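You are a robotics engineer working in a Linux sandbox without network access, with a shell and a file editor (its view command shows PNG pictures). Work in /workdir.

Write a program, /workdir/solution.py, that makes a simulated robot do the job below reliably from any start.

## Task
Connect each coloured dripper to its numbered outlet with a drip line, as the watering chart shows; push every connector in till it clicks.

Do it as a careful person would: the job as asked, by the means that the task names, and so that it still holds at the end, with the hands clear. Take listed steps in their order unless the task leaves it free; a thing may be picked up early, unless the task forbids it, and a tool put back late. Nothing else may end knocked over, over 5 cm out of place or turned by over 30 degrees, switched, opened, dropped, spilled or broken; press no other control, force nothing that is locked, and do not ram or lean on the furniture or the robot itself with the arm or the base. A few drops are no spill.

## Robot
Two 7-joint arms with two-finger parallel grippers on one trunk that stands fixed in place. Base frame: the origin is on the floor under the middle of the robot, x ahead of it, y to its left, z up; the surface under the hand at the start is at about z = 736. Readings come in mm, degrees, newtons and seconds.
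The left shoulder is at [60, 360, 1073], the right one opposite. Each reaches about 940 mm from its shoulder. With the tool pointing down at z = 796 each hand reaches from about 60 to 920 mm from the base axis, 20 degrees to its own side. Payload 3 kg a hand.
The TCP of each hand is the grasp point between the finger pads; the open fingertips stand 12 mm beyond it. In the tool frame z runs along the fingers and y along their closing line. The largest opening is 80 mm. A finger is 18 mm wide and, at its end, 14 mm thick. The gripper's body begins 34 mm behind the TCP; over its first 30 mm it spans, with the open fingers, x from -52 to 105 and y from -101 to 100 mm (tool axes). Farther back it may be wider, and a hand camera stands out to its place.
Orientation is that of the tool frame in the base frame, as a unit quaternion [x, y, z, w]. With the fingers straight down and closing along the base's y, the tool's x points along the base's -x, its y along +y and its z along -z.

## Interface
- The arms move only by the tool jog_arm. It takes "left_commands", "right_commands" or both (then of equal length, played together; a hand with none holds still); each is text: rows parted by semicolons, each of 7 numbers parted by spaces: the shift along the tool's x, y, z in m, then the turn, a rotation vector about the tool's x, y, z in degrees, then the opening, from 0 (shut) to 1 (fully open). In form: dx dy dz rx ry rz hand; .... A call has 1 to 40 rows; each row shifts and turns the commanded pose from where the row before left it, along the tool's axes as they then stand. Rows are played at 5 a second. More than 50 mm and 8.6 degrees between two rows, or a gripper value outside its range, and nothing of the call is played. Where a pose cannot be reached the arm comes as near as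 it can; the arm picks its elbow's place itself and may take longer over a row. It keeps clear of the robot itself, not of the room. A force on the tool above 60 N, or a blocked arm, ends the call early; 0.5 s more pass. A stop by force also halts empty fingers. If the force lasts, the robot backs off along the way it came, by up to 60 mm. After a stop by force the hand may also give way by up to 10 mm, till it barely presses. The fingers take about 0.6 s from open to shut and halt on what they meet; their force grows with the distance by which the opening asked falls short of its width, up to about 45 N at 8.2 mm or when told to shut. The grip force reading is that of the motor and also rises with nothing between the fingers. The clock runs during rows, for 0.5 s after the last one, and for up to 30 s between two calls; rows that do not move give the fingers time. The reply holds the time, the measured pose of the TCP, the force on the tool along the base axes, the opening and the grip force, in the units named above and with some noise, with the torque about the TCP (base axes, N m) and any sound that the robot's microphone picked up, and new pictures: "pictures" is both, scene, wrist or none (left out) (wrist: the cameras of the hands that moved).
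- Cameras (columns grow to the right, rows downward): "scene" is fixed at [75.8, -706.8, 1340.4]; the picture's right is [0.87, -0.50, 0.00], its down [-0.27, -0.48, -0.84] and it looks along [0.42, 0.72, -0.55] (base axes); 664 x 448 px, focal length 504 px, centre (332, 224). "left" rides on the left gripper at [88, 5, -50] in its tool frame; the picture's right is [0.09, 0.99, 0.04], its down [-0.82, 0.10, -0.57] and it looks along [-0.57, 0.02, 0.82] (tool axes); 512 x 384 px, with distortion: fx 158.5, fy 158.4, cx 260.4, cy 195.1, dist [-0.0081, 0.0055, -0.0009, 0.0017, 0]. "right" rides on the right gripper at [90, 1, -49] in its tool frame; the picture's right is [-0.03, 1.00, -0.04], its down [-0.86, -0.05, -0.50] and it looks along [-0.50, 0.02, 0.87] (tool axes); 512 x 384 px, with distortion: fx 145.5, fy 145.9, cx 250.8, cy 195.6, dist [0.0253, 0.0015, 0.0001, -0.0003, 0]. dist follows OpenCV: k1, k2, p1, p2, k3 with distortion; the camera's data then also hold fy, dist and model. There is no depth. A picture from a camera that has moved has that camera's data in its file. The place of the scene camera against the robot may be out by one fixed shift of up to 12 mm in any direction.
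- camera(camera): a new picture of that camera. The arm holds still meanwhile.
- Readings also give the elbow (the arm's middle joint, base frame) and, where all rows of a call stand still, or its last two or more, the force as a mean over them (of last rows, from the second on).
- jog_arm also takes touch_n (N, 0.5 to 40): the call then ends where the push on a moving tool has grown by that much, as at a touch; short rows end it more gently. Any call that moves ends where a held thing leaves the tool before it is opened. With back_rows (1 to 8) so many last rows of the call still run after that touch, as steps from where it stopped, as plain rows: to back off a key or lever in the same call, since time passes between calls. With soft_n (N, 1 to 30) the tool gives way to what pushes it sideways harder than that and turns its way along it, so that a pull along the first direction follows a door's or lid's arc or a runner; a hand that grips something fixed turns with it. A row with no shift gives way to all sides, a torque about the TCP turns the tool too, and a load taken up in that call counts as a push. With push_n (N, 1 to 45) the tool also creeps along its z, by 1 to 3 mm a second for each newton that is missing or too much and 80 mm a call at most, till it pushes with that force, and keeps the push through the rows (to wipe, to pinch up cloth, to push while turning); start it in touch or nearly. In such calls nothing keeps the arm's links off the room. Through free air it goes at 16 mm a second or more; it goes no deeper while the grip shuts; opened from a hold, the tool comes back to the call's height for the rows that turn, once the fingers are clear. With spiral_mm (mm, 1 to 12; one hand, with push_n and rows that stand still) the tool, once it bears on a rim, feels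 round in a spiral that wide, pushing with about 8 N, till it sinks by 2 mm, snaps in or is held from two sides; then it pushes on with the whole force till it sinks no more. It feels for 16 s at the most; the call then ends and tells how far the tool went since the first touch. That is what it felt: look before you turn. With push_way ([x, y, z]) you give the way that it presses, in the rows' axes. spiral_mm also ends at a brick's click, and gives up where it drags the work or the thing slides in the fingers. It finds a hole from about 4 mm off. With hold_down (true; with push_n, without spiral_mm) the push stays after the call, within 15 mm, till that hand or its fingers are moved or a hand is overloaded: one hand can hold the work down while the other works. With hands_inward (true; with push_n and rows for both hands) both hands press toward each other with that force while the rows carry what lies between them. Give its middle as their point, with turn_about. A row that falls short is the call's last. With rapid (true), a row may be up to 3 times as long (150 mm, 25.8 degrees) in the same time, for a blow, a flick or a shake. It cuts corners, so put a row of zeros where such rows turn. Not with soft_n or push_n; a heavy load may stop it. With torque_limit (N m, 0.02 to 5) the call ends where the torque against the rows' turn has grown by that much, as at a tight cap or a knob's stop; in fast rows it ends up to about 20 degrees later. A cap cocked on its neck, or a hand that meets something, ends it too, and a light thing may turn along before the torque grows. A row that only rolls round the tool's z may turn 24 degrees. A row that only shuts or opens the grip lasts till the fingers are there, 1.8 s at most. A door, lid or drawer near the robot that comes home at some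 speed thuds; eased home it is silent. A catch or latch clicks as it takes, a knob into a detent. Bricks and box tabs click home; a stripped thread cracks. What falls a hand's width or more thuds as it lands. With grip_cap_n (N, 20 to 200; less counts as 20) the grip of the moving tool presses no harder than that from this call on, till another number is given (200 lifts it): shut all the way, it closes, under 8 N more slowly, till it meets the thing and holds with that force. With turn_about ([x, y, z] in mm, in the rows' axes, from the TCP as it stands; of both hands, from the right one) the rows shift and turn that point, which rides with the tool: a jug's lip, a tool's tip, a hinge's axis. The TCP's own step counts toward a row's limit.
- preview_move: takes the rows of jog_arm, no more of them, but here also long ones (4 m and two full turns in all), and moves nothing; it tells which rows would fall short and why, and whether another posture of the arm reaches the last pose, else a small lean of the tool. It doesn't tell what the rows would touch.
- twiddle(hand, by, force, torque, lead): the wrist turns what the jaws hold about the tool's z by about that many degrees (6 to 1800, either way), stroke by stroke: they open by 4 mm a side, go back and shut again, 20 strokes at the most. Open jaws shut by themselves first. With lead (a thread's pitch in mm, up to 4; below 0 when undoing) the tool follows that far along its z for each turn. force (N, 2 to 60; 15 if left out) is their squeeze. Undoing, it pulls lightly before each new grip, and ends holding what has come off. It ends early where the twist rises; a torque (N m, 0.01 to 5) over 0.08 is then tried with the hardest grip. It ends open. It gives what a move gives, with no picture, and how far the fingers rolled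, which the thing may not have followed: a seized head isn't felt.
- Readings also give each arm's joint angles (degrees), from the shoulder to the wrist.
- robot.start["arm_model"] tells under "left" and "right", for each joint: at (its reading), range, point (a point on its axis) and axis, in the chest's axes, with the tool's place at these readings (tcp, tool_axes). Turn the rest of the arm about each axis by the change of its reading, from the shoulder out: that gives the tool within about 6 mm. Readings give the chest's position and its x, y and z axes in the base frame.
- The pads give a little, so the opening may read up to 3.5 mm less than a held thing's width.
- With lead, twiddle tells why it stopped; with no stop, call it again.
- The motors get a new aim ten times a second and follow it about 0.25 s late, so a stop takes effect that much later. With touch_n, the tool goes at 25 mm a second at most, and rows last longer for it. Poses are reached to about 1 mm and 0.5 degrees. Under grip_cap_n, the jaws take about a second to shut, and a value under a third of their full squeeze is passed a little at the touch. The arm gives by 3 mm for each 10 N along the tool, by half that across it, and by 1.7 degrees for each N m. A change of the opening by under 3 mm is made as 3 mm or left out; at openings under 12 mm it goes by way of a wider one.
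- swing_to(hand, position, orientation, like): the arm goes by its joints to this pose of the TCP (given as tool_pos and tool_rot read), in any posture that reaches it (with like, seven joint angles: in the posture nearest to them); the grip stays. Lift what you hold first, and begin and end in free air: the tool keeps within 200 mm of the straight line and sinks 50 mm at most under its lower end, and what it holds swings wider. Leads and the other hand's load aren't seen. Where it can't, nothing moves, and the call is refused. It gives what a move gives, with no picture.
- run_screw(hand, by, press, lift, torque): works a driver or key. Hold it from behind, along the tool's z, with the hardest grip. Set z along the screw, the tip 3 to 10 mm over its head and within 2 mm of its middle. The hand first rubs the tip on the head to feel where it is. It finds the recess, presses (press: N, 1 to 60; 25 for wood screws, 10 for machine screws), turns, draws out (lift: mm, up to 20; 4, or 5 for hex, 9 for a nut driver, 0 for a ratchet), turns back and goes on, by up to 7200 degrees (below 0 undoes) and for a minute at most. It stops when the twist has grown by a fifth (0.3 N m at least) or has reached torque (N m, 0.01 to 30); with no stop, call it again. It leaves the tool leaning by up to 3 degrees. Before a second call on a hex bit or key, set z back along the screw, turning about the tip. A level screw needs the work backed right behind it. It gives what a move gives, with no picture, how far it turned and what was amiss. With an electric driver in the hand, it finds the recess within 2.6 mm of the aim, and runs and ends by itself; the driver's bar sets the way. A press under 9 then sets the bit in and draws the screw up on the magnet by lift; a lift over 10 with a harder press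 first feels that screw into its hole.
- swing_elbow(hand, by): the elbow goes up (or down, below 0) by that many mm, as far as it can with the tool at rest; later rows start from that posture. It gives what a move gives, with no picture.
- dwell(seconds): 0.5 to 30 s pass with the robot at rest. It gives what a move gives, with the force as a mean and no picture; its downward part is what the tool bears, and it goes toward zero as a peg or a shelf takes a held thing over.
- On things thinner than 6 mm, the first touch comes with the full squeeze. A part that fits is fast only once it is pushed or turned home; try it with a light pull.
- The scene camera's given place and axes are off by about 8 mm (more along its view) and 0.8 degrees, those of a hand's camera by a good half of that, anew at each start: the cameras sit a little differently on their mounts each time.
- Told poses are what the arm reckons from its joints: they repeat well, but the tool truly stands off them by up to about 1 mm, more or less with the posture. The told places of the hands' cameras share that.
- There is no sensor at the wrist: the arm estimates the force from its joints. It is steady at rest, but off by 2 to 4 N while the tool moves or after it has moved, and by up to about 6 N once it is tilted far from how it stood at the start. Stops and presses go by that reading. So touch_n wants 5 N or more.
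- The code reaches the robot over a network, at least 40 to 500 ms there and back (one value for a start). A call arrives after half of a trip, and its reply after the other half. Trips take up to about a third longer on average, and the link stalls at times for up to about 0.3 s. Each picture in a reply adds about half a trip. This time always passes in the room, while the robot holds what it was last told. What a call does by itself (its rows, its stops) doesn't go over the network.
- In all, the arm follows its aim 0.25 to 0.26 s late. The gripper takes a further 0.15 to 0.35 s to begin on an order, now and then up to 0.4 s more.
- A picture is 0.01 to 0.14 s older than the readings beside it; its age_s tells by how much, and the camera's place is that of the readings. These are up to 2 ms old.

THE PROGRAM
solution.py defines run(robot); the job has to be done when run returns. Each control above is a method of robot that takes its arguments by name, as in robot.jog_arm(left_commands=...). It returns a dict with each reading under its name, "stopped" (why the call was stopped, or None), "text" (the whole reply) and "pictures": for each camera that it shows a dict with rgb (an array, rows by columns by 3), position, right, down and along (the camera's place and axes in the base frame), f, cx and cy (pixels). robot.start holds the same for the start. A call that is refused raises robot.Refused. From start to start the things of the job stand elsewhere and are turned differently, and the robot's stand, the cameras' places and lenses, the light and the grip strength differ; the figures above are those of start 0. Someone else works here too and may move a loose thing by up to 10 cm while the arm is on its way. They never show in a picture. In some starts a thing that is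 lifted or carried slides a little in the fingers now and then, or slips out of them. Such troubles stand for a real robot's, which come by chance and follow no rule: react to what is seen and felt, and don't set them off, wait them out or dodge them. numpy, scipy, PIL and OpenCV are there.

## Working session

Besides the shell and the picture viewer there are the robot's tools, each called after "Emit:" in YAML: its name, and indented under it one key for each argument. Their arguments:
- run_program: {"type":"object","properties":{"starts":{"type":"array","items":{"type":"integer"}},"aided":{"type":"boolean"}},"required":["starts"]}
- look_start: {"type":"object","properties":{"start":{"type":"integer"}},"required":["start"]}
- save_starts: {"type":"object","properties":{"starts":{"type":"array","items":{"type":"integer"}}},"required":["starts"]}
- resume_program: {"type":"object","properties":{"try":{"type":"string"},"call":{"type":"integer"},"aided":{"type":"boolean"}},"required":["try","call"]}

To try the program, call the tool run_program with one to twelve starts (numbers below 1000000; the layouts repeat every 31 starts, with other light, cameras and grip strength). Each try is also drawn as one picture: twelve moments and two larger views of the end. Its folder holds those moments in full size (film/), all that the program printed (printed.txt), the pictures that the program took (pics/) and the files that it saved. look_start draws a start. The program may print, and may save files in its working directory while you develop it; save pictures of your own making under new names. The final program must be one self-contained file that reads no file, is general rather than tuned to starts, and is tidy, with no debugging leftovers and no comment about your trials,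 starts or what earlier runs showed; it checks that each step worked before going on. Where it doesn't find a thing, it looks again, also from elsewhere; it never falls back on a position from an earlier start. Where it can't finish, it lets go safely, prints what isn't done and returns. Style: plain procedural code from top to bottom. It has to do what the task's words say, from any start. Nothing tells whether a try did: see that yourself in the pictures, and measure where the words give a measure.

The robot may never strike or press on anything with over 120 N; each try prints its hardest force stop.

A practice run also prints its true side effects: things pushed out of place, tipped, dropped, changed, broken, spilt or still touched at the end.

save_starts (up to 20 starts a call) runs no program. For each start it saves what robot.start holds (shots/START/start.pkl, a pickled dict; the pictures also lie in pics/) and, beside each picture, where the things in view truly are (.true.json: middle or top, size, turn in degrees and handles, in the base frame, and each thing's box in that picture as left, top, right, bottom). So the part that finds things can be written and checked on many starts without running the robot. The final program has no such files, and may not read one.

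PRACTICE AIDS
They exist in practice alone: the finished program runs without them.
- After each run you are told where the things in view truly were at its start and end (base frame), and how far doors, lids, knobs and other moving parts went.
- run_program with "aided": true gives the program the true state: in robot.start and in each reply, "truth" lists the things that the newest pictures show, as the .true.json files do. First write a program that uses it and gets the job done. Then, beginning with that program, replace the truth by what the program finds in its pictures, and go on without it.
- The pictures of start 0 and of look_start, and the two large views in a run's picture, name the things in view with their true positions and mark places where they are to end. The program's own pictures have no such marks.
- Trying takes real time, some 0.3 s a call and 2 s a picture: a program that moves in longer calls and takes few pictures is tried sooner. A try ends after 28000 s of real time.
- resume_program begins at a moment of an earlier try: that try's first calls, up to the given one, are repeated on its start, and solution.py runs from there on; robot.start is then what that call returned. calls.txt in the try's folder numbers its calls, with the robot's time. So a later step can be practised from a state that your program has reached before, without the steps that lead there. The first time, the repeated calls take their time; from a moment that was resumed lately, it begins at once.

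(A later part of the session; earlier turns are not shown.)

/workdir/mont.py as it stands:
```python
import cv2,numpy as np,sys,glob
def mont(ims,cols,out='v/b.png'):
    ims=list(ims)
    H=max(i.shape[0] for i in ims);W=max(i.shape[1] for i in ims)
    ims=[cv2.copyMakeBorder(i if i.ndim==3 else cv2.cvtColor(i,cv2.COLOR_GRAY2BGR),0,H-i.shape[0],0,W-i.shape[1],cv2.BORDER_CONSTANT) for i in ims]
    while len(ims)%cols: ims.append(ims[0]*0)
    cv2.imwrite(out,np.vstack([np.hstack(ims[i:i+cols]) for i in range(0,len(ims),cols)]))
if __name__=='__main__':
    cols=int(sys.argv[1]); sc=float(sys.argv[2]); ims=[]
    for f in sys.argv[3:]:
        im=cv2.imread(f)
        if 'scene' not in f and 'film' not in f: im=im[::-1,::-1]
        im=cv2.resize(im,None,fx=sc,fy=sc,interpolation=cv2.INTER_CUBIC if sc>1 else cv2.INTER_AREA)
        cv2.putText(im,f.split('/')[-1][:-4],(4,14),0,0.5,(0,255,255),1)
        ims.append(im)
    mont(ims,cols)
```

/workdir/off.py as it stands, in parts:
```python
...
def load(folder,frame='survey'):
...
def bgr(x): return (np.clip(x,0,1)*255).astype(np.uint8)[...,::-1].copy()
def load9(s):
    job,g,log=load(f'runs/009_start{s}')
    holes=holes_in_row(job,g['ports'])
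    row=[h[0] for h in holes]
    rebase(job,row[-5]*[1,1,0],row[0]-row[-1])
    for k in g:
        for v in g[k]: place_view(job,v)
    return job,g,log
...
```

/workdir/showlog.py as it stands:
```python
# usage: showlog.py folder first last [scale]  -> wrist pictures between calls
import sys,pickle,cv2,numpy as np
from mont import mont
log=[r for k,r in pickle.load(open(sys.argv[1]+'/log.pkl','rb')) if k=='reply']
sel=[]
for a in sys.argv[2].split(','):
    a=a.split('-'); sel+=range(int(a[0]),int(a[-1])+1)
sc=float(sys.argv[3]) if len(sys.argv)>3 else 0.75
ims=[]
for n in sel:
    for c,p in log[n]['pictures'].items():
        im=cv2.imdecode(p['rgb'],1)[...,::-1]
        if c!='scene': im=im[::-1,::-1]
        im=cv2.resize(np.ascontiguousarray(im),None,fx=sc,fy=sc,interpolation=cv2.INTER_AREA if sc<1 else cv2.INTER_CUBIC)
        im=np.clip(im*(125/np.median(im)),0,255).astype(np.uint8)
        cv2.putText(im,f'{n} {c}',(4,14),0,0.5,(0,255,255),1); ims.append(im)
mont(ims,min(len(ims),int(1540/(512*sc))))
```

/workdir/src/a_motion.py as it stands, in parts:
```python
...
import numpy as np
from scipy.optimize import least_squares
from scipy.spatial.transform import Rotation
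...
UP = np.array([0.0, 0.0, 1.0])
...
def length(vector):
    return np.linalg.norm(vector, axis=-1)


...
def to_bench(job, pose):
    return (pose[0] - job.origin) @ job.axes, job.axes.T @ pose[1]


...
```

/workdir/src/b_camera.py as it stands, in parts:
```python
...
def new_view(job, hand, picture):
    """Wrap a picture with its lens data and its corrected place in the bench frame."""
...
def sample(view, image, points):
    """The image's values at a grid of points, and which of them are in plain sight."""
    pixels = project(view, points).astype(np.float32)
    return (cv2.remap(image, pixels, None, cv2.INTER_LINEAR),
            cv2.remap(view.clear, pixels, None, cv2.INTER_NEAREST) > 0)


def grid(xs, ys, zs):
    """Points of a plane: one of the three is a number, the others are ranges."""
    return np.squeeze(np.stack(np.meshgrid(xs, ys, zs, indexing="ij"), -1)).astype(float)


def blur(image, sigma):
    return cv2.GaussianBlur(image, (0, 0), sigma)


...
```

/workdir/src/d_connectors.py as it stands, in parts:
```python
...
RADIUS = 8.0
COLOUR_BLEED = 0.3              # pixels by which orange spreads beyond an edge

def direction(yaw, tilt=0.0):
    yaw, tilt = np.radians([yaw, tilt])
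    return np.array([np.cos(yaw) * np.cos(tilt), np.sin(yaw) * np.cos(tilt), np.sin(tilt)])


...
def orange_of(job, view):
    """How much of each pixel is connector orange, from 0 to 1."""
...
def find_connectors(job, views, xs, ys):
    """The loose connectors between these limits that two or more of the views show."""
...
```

```bash
cd /workdir && cut -c1-200 runs/012_start0/trace.txt | sed -n 5,32p; python3 - <<'EOF'
import pickle
L=[r for k,r in pickle.load(open('/workdir/runs/012_start0/log.pkl','rb')) if k=='reply']
print([(n,list(r['pictures'])[0][0]) for n,r in enumerate(L) if r['pictures'] and n>16])
EOF
```

```text
#24 t50.6 ===== red
#28 t59.5 survey right ([-203 -183    7  -87   89] [-124 -381    8  -81   89] [ -66 -298    8  -86   87] [-104 -211    8  -83   88] [-198 -308    7 -113   87])
#31 t68.5 grasp right [-103.9 -211.8    7.9  -84.    -3.7   91.1] moved [-0.  -0.2  0. ] depth 10.30 pitch 23
#34 t74.9   down [-0.7  0.1  0.2] [-1.5 -2.3 -0.6] (62.80 34.50 -37.90 140.40 7.60 19.20 105.00)
#35 t76.4   shut 14.40 44.70
#43 t107.4 survey left ([-202 -183    8  -89   89] [-128 -151    8   74   90] [ -65 -299    8  -85   89] [-197 -309    8 -112   89])
#46 t115.1 grasp left [-128.5 -151.3    7.5   74.    -2.5   91. ] moved [-0.1  0.1 -0.2] depth 10.30 pitch 15
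#49 t121.5   down [-0.3  1.2 -0.1] [-1.  -0.8  0.1] (81.50 61.60 -34.40 81.00 25.80 55.10 117.90)
#50 t123.0   shut 14.90 44.80
#55 t138.7    .. (take_left_end tug) (stopped in row 22 (left hand): the force on the tool changed by as much as was asked; the commanded )
#55 t138.7 tug left True 493.03 ([ 0.6 -2.7 -1.8] [-2.1  1.2 -0.8])
#60 t167.5 in hand left [0.2 0.4 2.2] -0.30 2.78 0.88 14.60 (TRUE [-0.3 -0.1 -0. ])
#63 t180.6    .. (plug_in push_home) (the left tool went since the first touch: [7.9, -1.4, 1.7] stopped in row 10 (left hand): it sank and bears again, or is held from two sides; the commanded pos)
#64 t182.6    .. (plug_in push_home) (stopped in row 7 (left hand): the force on the tool changed by as much as was asked; the commanded p)
#64 t182.6 pushed [-13.8 384.5  40.3] [-2.3  1.2  0.5] clicks 0 pulled [ 0.   0.1 -0.1] [ 0.2  0.1 -0.7] stopped in row 7 (left hand): the force on the tool changed by as much as was asked; the comman
#65 t183.9    .. (plug_in carry) (stopped in row 1 (left hand): the force on the tool changed by as much as was asked; the commanded p)
#65 t183.9   carry halted ([ 1.4 -0.4 -1.9])
#66 t185.3    .. (plug_in carry) (stopped in row 1 (left hand): the force on the tool changed by as much as was asked; the commanded p)
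#66 t185.3   carry halted ([ 2.  -1.4 -2.3])
#67 t186.6    .. (plug_in carry) (stopped in row 2 (left hand): the force on the tool changed by as much as was asked; the commanded p)
#67 t186.6   carry halted ([ 1.  -2.  -1.7])
#68 t187.9    .. (plug_in carry) (stopped in row 2 (left hand): the force on the tool changed by as much as was asked; the commanded p)
#68 t187.9   carry halted ([ 2.6 -2.1 -2.5])
#68 t187.9 MISHAP red a hand could not get to its place
#69 t189.1    .. (connect lay_down) (stopped in row 1 (left hand): the force on the tool changed by as much as was asked; the commanded p)
#70 t190.2    .. (connect lay_down) (stopped in row 2 (left hand): the force on the tool changed by as much as was asked; the commanded p)
#76 t202.3    .. (take_left_end carry) (heard: thud, thud, thud stopped in row 7 (right hand): the force on the tool changed by as much as was asked; the commanded )
#76 t202.3   carry halted ([-0.4  8.5 -0.8])
[(25, 'r'), (26, 'r'), (27, 'r'), (28, 'r'), (29, 'r'), (30, 'r'), (31, 'r'), (42, 'l'), (43, 'l'), (44, 'l'), (45, 'l'), (46, 'l'), (60, 'l')]
```

View /workdir/runs/012_start0/film.png

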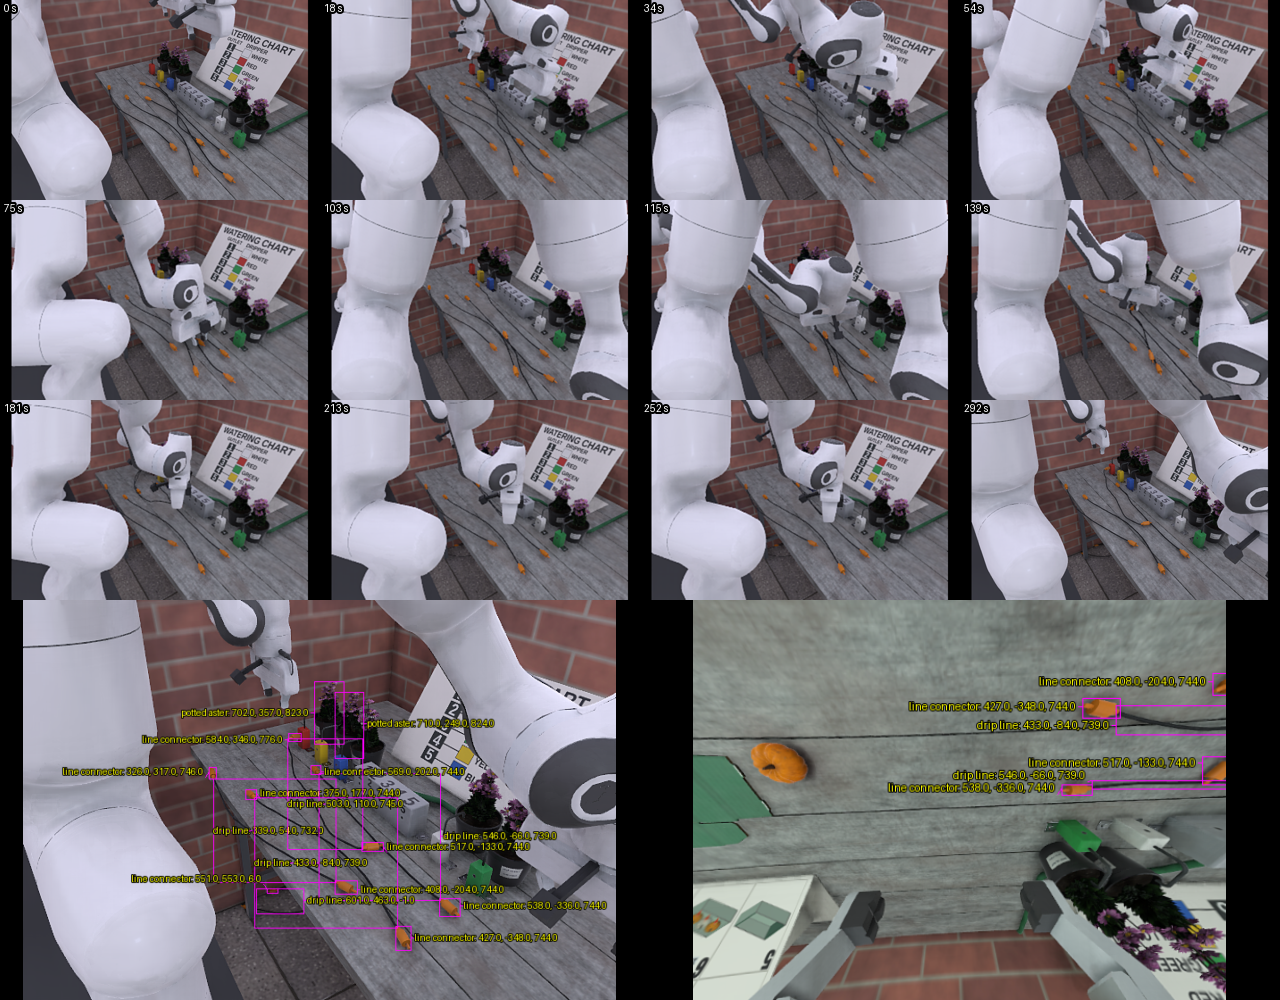

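```bash
cd /workdir && python3 showlog.py runs/012_start0 44,46,60 1.0
```

```text
(no output)
```

View /workdir/v/b.png

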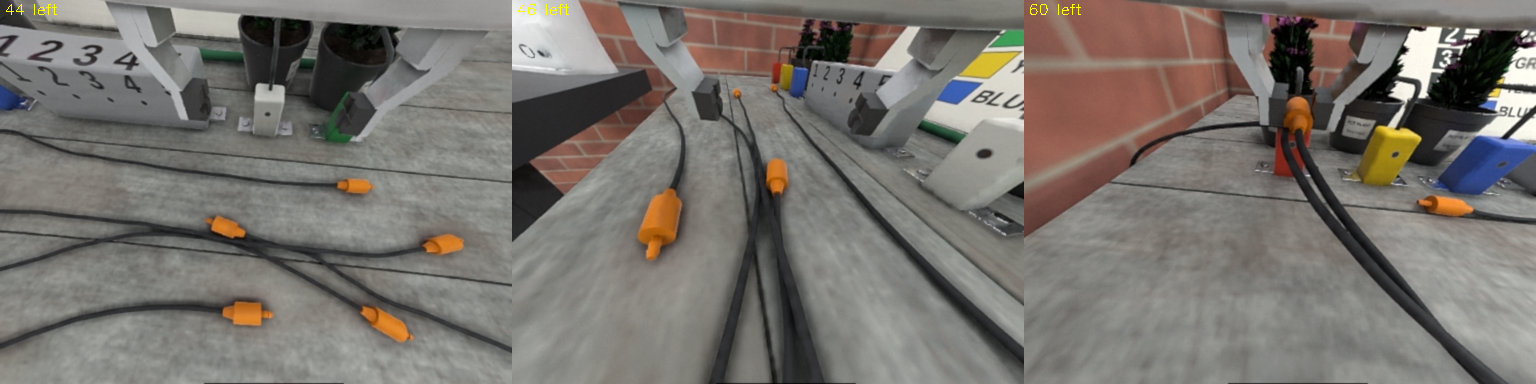

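```bash
cd /workdir && cat >> off.py <<'EOF'
def load_views(folder):
    """job (last mark) and dict call -> view, list of (call,name) marks"""
    log=pickle.load(open(folder+'/log.pkl','rb'))
    job=SimpleNamespace(**[r[1] for k,r in log if k=='mark'][-1])
    V={};marks=[];n=-1;R=[]
    for k,r in log:
        if k=='mark': marks.append((n,r[0],r[1]));continue
        n+=1;R.append(r)
    class Lazy(dict):
        def __missing__(s,n):
            m=n
            while 'left_tool_pos' not in R[m]: m-=1
            job.reading=R[m]
            c,p=[(c,p) for c,p in R[n]['pictures'].items() if c!='scene'][0]
            s[n]=new_view(job,c,dict(p,rgb=cv2.imdecode(p['rgb'],1))); s[n].call=n; s[n].truth=R[n].get('truth'); return s[n]
    return job,Lazy(),marks,R
EOF
cat > t5.py <<'EOF'
from off import *
def line_map(job, view, points):
    """How surely each point of a 1 mm grid shows a line; the thinner gaps between planks fade."""
    bright, ok = sample(view, view.rgb.max(2), points)
    orange = cv2.dilate(sample(view, orange_of(job, view), points)[0], np.ones((3, 3)))
    if not ok.any():
        return 0 * bright
    dark = np.clip((0.8 - bright / np.percentile(bright[ok], 65)) / 0.35, 0, 1)
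    disc=np.ones((4,4),np.uint8); disc[::3,::3]=0
    thick = cv2.morphologyEx(np.maximum(dark * ok, orange), cv2.MORPH_OPEN, disc)
    return np.stack([dark*ok,thick * (orange<0.3),orange,bright])
ims=[]
for s in (0,5,20):
    job,V,marks,R=load_views(f'runs/012_start{s}')
    job.plugged=set()
    for n,name,_ in marks:
        if name!='close': continue
        views=[V[k] for k in (n-2,n-1,n)]
        p=to_bench(job,views[-1].tool)[0]
        cs=find_connectors(job,views,(p[0]-30,p[0]+30),(p[1]-30,p[1]+30))
        if not cs: continue
        c=min(cs,key=lambda c:length((c.centre-p)[:2]))
        a,b=np.meshgrid(np.arange(-60,61.),np.arange(-60,61.))
        pts=c.centre*[1,1,0]+4*UP+a[...,None]*direction(c.yaw)+b[...,None]*direction(c.yaw+90)
        for v in views:
            m=line_map(job,v,pts)
            im=bgr(np.repeat(m[3][...,None],3,2)*1.3); cv2.putText(im,f'{s}:{n}',(2,10),0,0.35,(0,255,255),1); ims.append(im)
            im=bgr(np.stack([m[2],m[1],m[0]],-1)); cv2.rectangle(im,(40,47),(84,73),(255,255,255),1); ims.append(im)
        if len(ims)>=12*9: break
mont(ims[:12*9],12)
EOF
python3 t5.py
```

```text
(no output)
```

View /workdir/v/b.png

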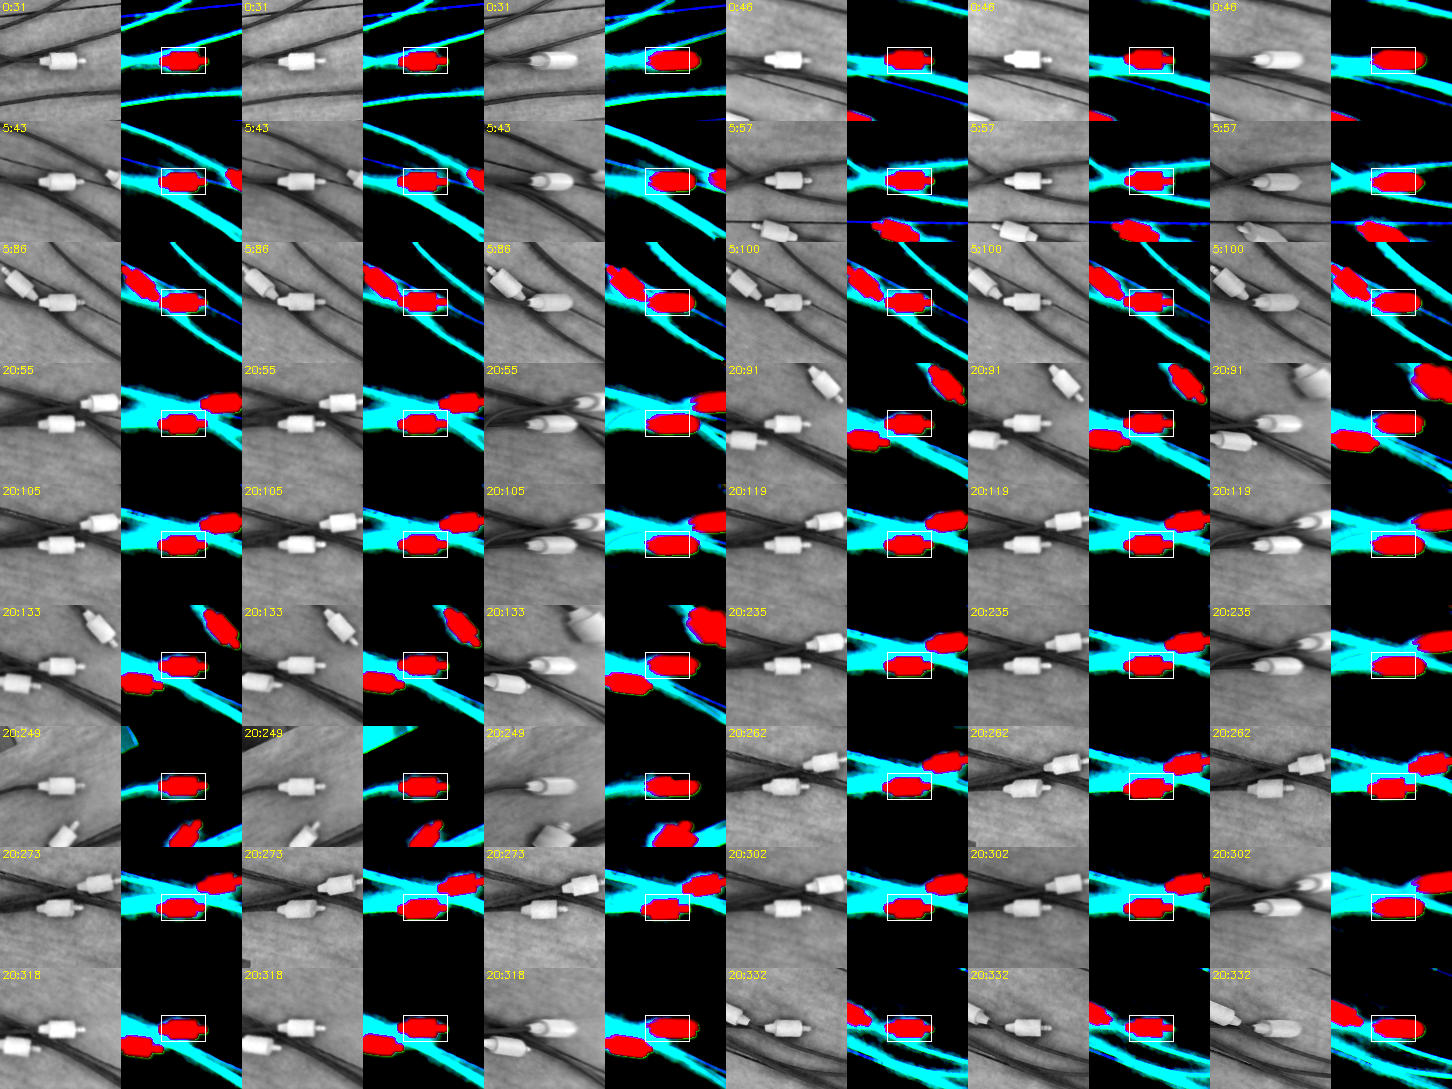

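```bash
cd /workdir && cat >> src/d_connectors.py <<'EOF'
def clutter(job, views, points):
    """Which points of a 1 mm grid show a line, which a connector, and which are seen at all.

    The gaps between the planks are dark too, but too thin to count as lines.
    """
    lines, orange, seen = np.zeros((3, *points.shape[:2]), bool)
    for view in views:
        bright, ok = sample(view, view.rgb.max(2), points)
        ok &= length((points - view.eye)[..., :2]) < 0.8 * view.eye[2]
        if ok.any():
            bright = np.where(ok, bright, np.median(bright[ok]))
            bench = cv2.medianBlur((255 * bright).astype(np.uint8), 71) / 255
            tinted = cv2.dilate(sample(view, orange_of(job, view), points)[0], np.ones((3, 3))) > 0.3
            dark = ((bright < 0.56 * bench) | tinted).astype(np.uint8)
            lines |= ok & ~tinted & ndimage.binary_opening(dark, LINE_SPOT)
            orange |= ok & tinted
            seen |= ok
    return lines, orange, seen


EOF
python3 - <<'EOF'
import re
p='/workdir/src/d_connectors.py'; s=open(p).read()
s=s.replace("COLOUR_BLEED = 0.3 ","LINE_SPOT = np.array([[0, 1, 1, 0], [1, 1, 1, 1], [1, 1, 1, 1], [0, 1, 1, 0]])\nCOLOUR_BLEED = 0.3 ")
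s=re.sub(r'\n{4,}','\n\n\n',s)
open(p,'w').write(s)
p='/workdir/src/a_motion.py'; s=open(p).read()
s=s.replace("from scipy.optimize","from scipy import ndimage\nfrom scipy.optimize")
open(p,'w').write(s)
EOF
cat > t6.py <<'EOF'
from off import *
import time
ims=[]
for s in map(int,sys.argv[1:]):
    job,g,log=load9(s)
    views=g['survey']
    if not ims: print([ (v.hand,v.eye.round()) for v in views])
    pts=grid(np.arange(-280.,0),np.arange(-460.,300),4)
    t=time.time();l,o,sn=clutter(job,views,pts)
    im=bgr(np.stack([o,l,~sn],-1).astype(float))[::-1,::-1].copy(); cv2.putText(im,f'{s} {time.time()-t:.1f}',(2,14),0,0.5,(0,255,255),1); ims.append(im)
mont(ims,2)
EOF
ls runs | grep 009 | tr '\n' ' '; python3 t6.py $(ls runs | grep 009 | sed 's/009_start//' | head -8)
```

```text
009_start13 009_start19 009_start20 009_start4 009_start5 009_start5000 009_start8 009_start9 [('right', array([-119., -157.,  310.])), ('left', array([-120.,  305.,  309.])), ('right', array([-149., -297.,  310.])), ('left', array([-150.,  184.,  308.]))]
```

View /workdir/v/b.png

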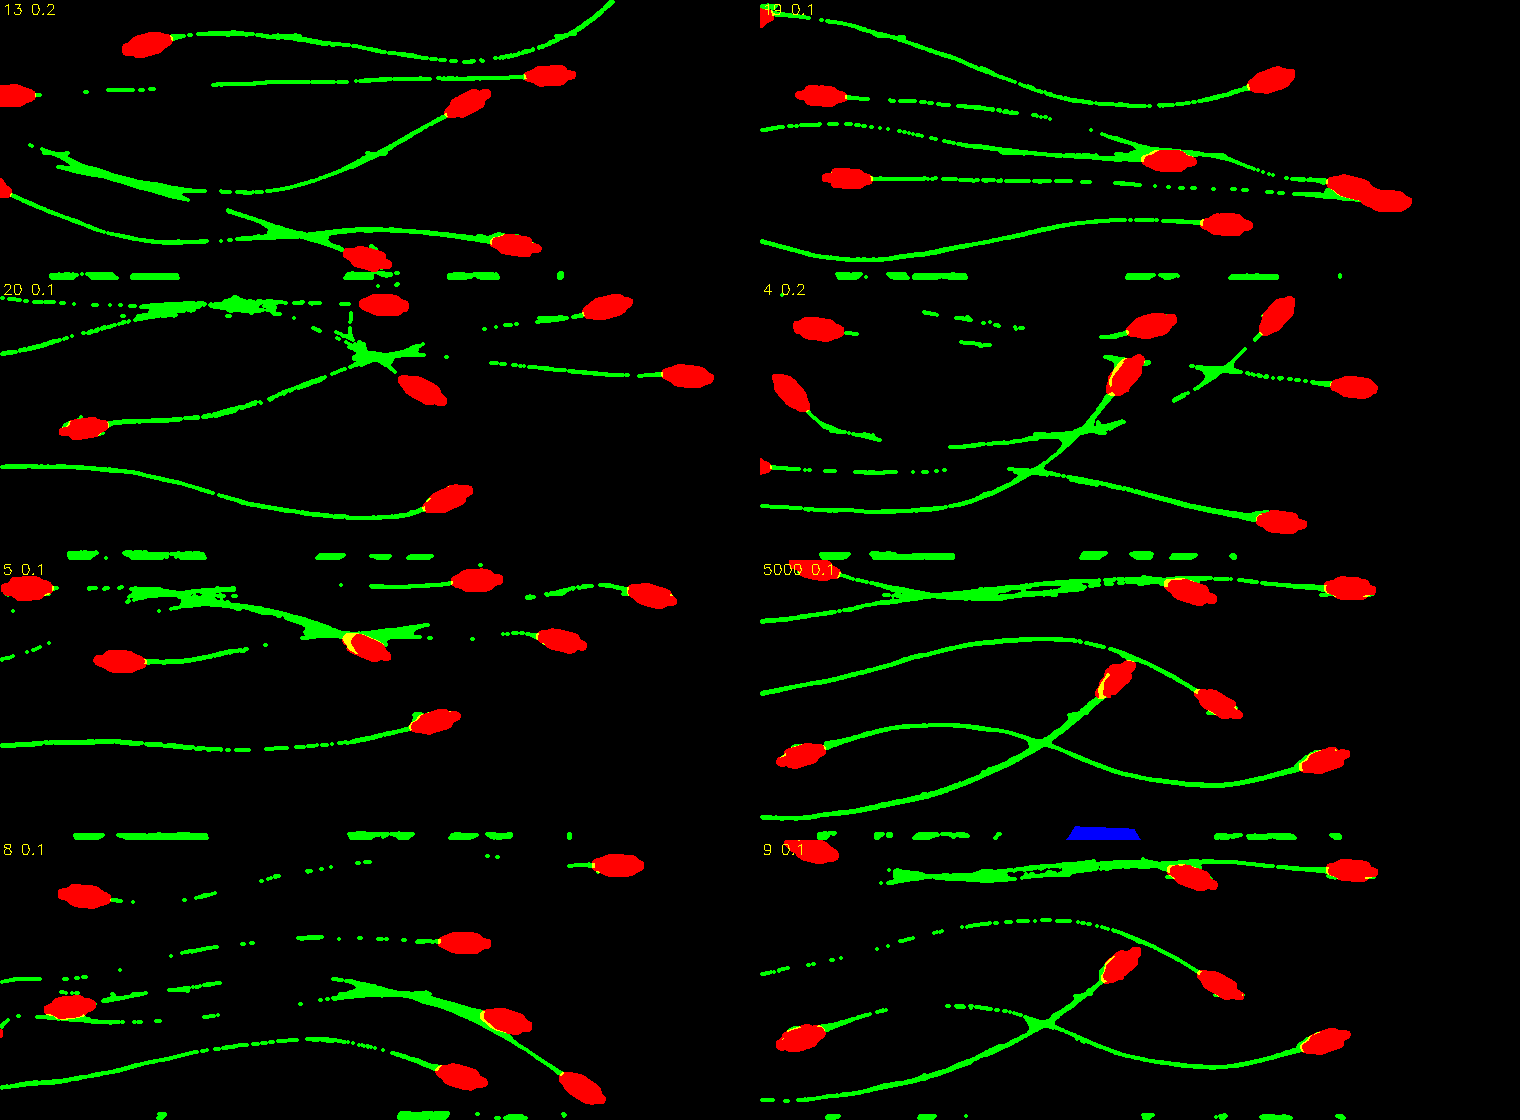

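```bash
cd /workdir && cat > t7.py <<'EOF'
from off import *
def hist(job,v,tag):
    r=0.6*v.eye[2]
    pts=grid(np.arange(-255.,-15),np.arange(v.eye[1]-r,v.eye[1]+r),3)
    b,ok=sample(v,v.rgb.max(2),pts); ok&=length((pts-v.eye)[...,:2])<0.8*v.eye[2]
    b=np.where(ok,b,np.median(b[ok])); bench=cv2.medianBlur((255*b).astype(np.uint8),71)/255
    d=blur((1-b/bench).astype(np.float32),2.0)
    ridge=(d[1:-1]>d[2:])&(d[1:-1]>d[:-2])&ok[1:-1]
    h=np.histogram(d[1:-1][ridge],np.arange(0.12,0.62,0.03))[0]
    print(tag,int(v.eye[2]),'%.2f'%np.median(b),' '.join('%3d'%x for x in h))
print('            ',' '.join('%3d'%(100*x+.5) for x in np.arange(0.12,0.59,0.03)))
for s in (13,19,20,4,5,5000,8,9):
    job,g,log=load9(s)
    for v in (g['survey'][0],g['survey'][3]): hist(job,v,'%4d'%s)
for s,ns in ((0,(25,29,42,44)),(5,(25,41,53,56)),(20,(25,26))):
    job,V,marks,R=load_views(f'runs/012_start{s}')
    for n in ns: hist(job,V[n],'%4d'%s)
EOF
python3 t7.py
```

```text
              12  15  18  21  24  27  30  33  36  39  42  45  48  51  54  57
  13 310 0.47  39  25  40  78 133 156 195 130  42  43 108 146 216 166 141  98
  13 307 0.54 117 151 130  98  44   9  17  69 166 293 204 158 135  60  34  33
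  19 316 0.50 124 173 251 177 107  41  10   7  54 204 265 230 201  78  31  19
  19 299 0.53  64 143 119 121 132  89  44  23   8  72 262 374 250 167  94  24
  20 316 0.45  88  91 132 132 170 115  73  77 131 144 165 121 107  80  23   5
  20 304 0.42  32  51  65 130 114  92  84  47  54  71 175 323 282 192  46  14
   4 312 0.57 133 101 110 119 190  92  47  83 113 123 151  94  81  91  83  51
   4 317 0.57 131 163 129  80  29  37  53 138 231 202 261 271 137  58  16  11
   5 318 0.37  85  87  90 121 162 159 104  75 125 141 162 129 120  64  26  12
   5 304 0.39  63  94 141 137  86  69  65  79 138 160 182 314 223  98  41  31
5000 301 0.43  82 120  86 109 138  76  78  74  39  46  78  76 181 131 185 153
5000 304 0.45  30  42  48 148 147 121  93  52  19  33  19  64 190 361 361 132
   8 315 0.42 114 128 109 130 126  57  92 110 110 144 229 136  67  28  26  28
   8 316 0.37 127 119 147  85  73  49  36 149 243 269 241 363 101  44  24   6
   9 307 0.52  80  71  98 110  97 147  95  50  60  29 113 160 137 153 202 108
   9 307 0.49 130 152 123  90  62  43  38 134 194 270 207 166  98  82  51  21
   0 257 0.47  37  26  44 108 120  74  91  87  99 126 177 234 214 175 121  85
   0 176 0.43  27   9   4  50  89 145  82  18  23  72 129 140 159 132  50  52
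   0 263 0.49  77 124 115 116  46  43  13  23  74 220 267 116 147  42  38  56
   0 182 0.49  18  44  99  69  75  66  17  13  21  37  62  94 108  69  62  62
   5 273 0.37  63  47  75 123 132  66  37  49 119 196 213 193 154  78  38  36
   5 192 0.41  51  42  35  64  27  39  40  13  14  21  46  50 115 106  74  43
   5 257 0.41  36  61 107 110  89  69  40  30  39 113 154 298 235 139  39  31
   5 178 0.44   4  22  25 104  82  47  73  38  27  42  64 118 162 165  94  55
  20 272 0.42  56  31  91 140 160  97  80  34  81 114 165 163 127 116  38  34
  20 272 0.45  52  68  87 143 108  85  28  18  17  67  89 164 143  63  16  19
```

```bash
cd /workdir && python3 - <<'EOF'
p='/workdir/src/d_connectors.py'; s=open(p).read()
a=s.index("            dark = ((bright < 0.56"); b=s.index("            orange |= ok & tinted")
s=s[:a]+"""            dark = blur((1 - bright / (bench + 1e-3)) * ~tinted, 2) / (blur(1.0 * ~tinted, 2) + 0.02)
            lines |= ok & ~tinted & (dark > 0.33)
"""+s[b:]
s=s.replace("LINE_SPOT = np.array([[0, 1, 1, 0], [1, 1, 1, 1], [1, 1, 1, 1], [0, 1, 1, 0]])\n","")
open(p,'w').write(s)
EOF
cat > t6.py <<'EOF'
from off import *
import time
ims=[]
def add(job,views,s):
    pts=grid(np.arange(-280.,0),np.arange(-460.,300),4)
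    t=time.time();l,o,sn=clutter(job,views,pts)
    im=bgr(np.stack([o,l,~sn],-1).astype(float))[::-1,::-1].copy(); cv2.putText(im,f'{s} {time.time()-t:.1f}',(2,14),0,0.5,(0,255,255),1); ims.append(im)
for s in (13,4,8,9):
    job,g,log=load9(s); add(job,g['survey'],s)
for s,ns in ((0,range(25,29)),(5,range(25,29)),(20,range(25,29)),(5,(41,42))):
    job,V,marks,R=load_views(f'runs/012_start{s}'); add(job,[V[n] for n in ns],s)
mont(ims,2)
EOF
python3 t6.py
```

```text
(no output)
```

View /workdir/v/b.png

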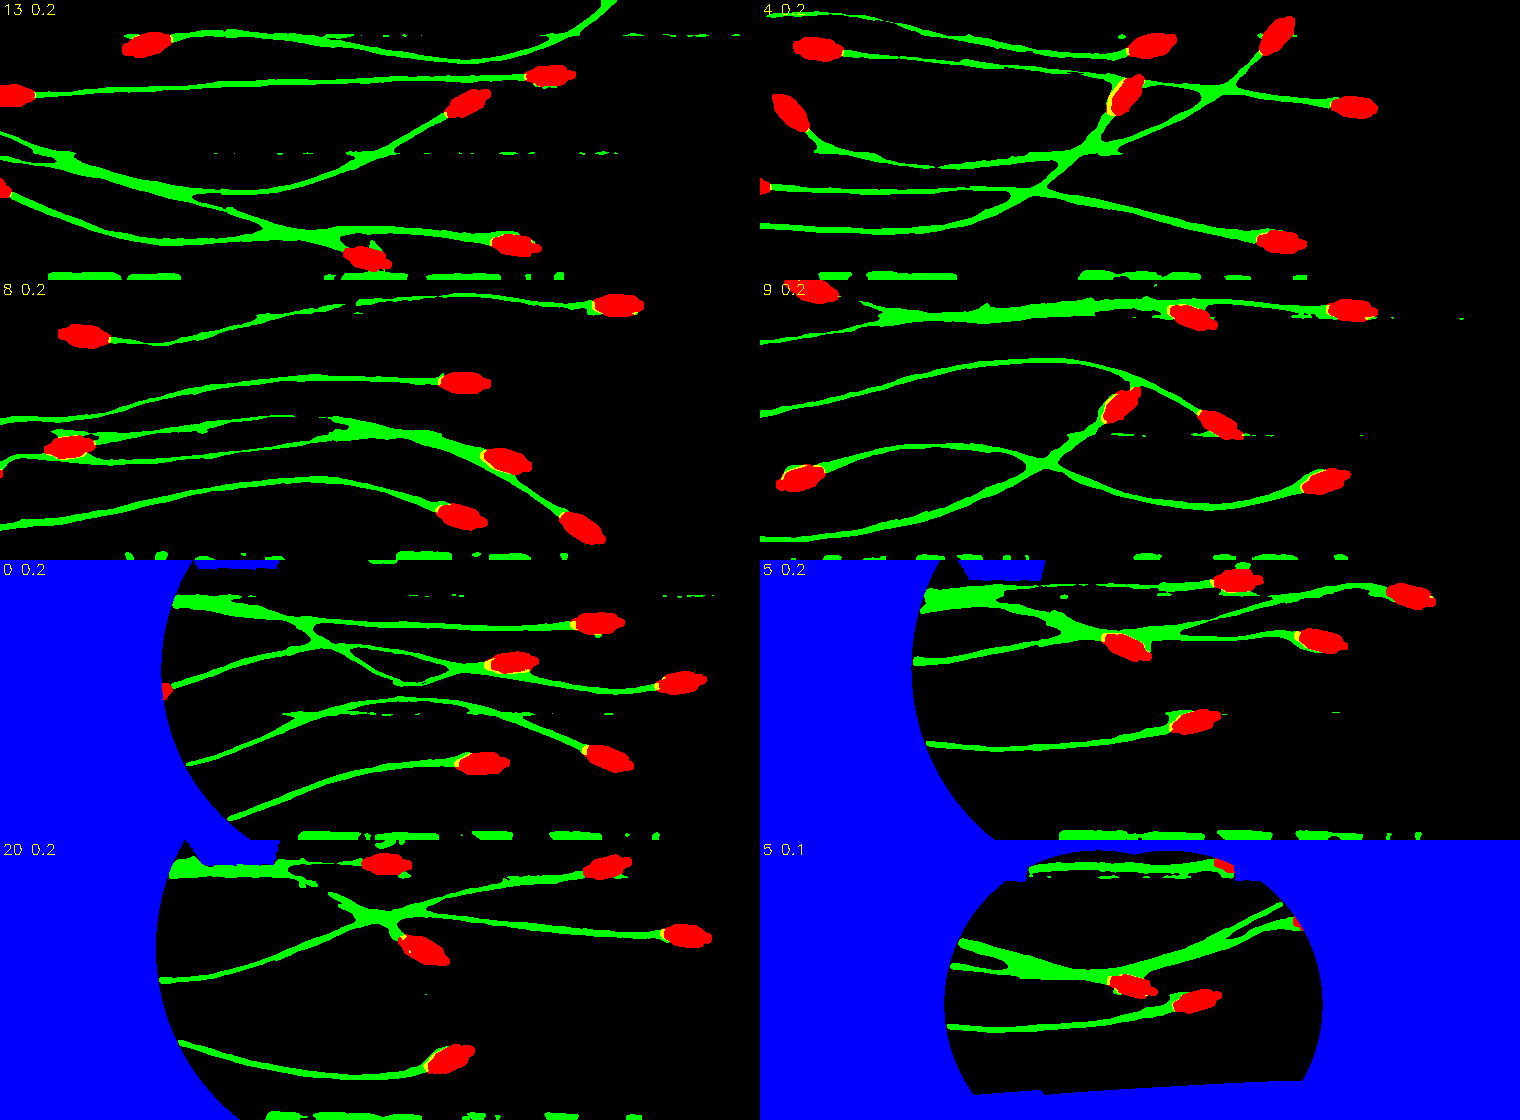

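```bash
cd /workdir && python3 - <<'EOF'
p='/workdir/src/d_connectors.py'; s=open(p).read()
a=s.index("            dark = blur((1 - bright / (bench"); b=s.index("            orange |= ok & tinted")
s=s[:a]+"""            lines |= ok & (blur((1 - bright / (bench + 1e-3)) * ~tinted, 2) > 0.33)
"""+s[b:]
s=s.replace("    return lines, orange, seen\n","    return ndimage.binary_opening(lines, np.ones((2, 2))), orange, seen\n")
s+='''def crowding(job, views, connector):
    """0 if no line lies where the fingers come down, 1 if one does, 2 if one would be pinched."""
    along, across = np.meshgrid(np.arange(-60, 61), np.arange(-60, 61))
    lines, _, _ = clutter(job, views, connector.centre - 4 * UP + along[..., None] * direction(connector.yaw)
                          + across[..., None] * direction(connector.yaw + 90))
    between = lines[(np.abs(along - 4) < 18) & (np.abs(across) < 14)].sum()
    under = lines[(np.abs(along + 2) < 12) & (np.abs(np.abs(across) - 20) < 7)].sum()
    job.counts = between, under
    return 2 if between > 25 else int(under > 15)


'''
open(p,'w').write(s)
EOF
cat > t5.py <<'EOF'
from off import *
ims=[]
def tile(job,views,c,tag):
    k=crowding(job,views,c)
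    a,b=np.meshgrid(np.arange(-50,51.),np.arange(-50,51.))
    pts=c.centre-4*UP+a[...,None]*direction(c.yaw)+b[...,None]*direction(c.yaw+90)
    v=min(views,key=lambda v:length((v.eye-c.centre)[:2]))
    im=bgr(sample(v,v.rgb,pts)[0]*1.3); cv2.putText(im,tag,(2,10),0,0.35,(0,255,255),1)
    cv2.putText(im,f'{k} {job.counts[0]} {job.counts[1]}',(2,95),0,0.45,((0,255,0),(0,255,255),(0,0,255))[k],1); ims.append(im)
for s in (0,5,20):
    job,V,marks,R=load_views(f'runs/012_start{s}')
    job.plugged=set()
    views=[V[k] for k in range(25,29)]
    for c in find_connectors(job,views,(-300,50),(-450,0)): tile(job,views,c,f'{s}')
    for n,name,_ in [m for m in marks if m[1]=='close'][:8]:
        views=[V[k] for k in (n-2,n-1,n)]
        p=to_bench(job,views[-1].tool)[0]
        for c in find_connectors(job,views,(p[0]-90,p[0]+90),(p[1]-90,p[1]+90)): tile(job,views[:2],c,f'{s}:{n}')
for s in (13,4,8,9,19):
    job,g,log=load9(s); job.plugged=set()
    for c in find_connectors(job,g['survey'],(-300,50),(-450,0)): tile(job,g['survey'],c,f'{s}')
mont(ims,15)
EOF
python3 t5.py
```

```text
(no output)
```

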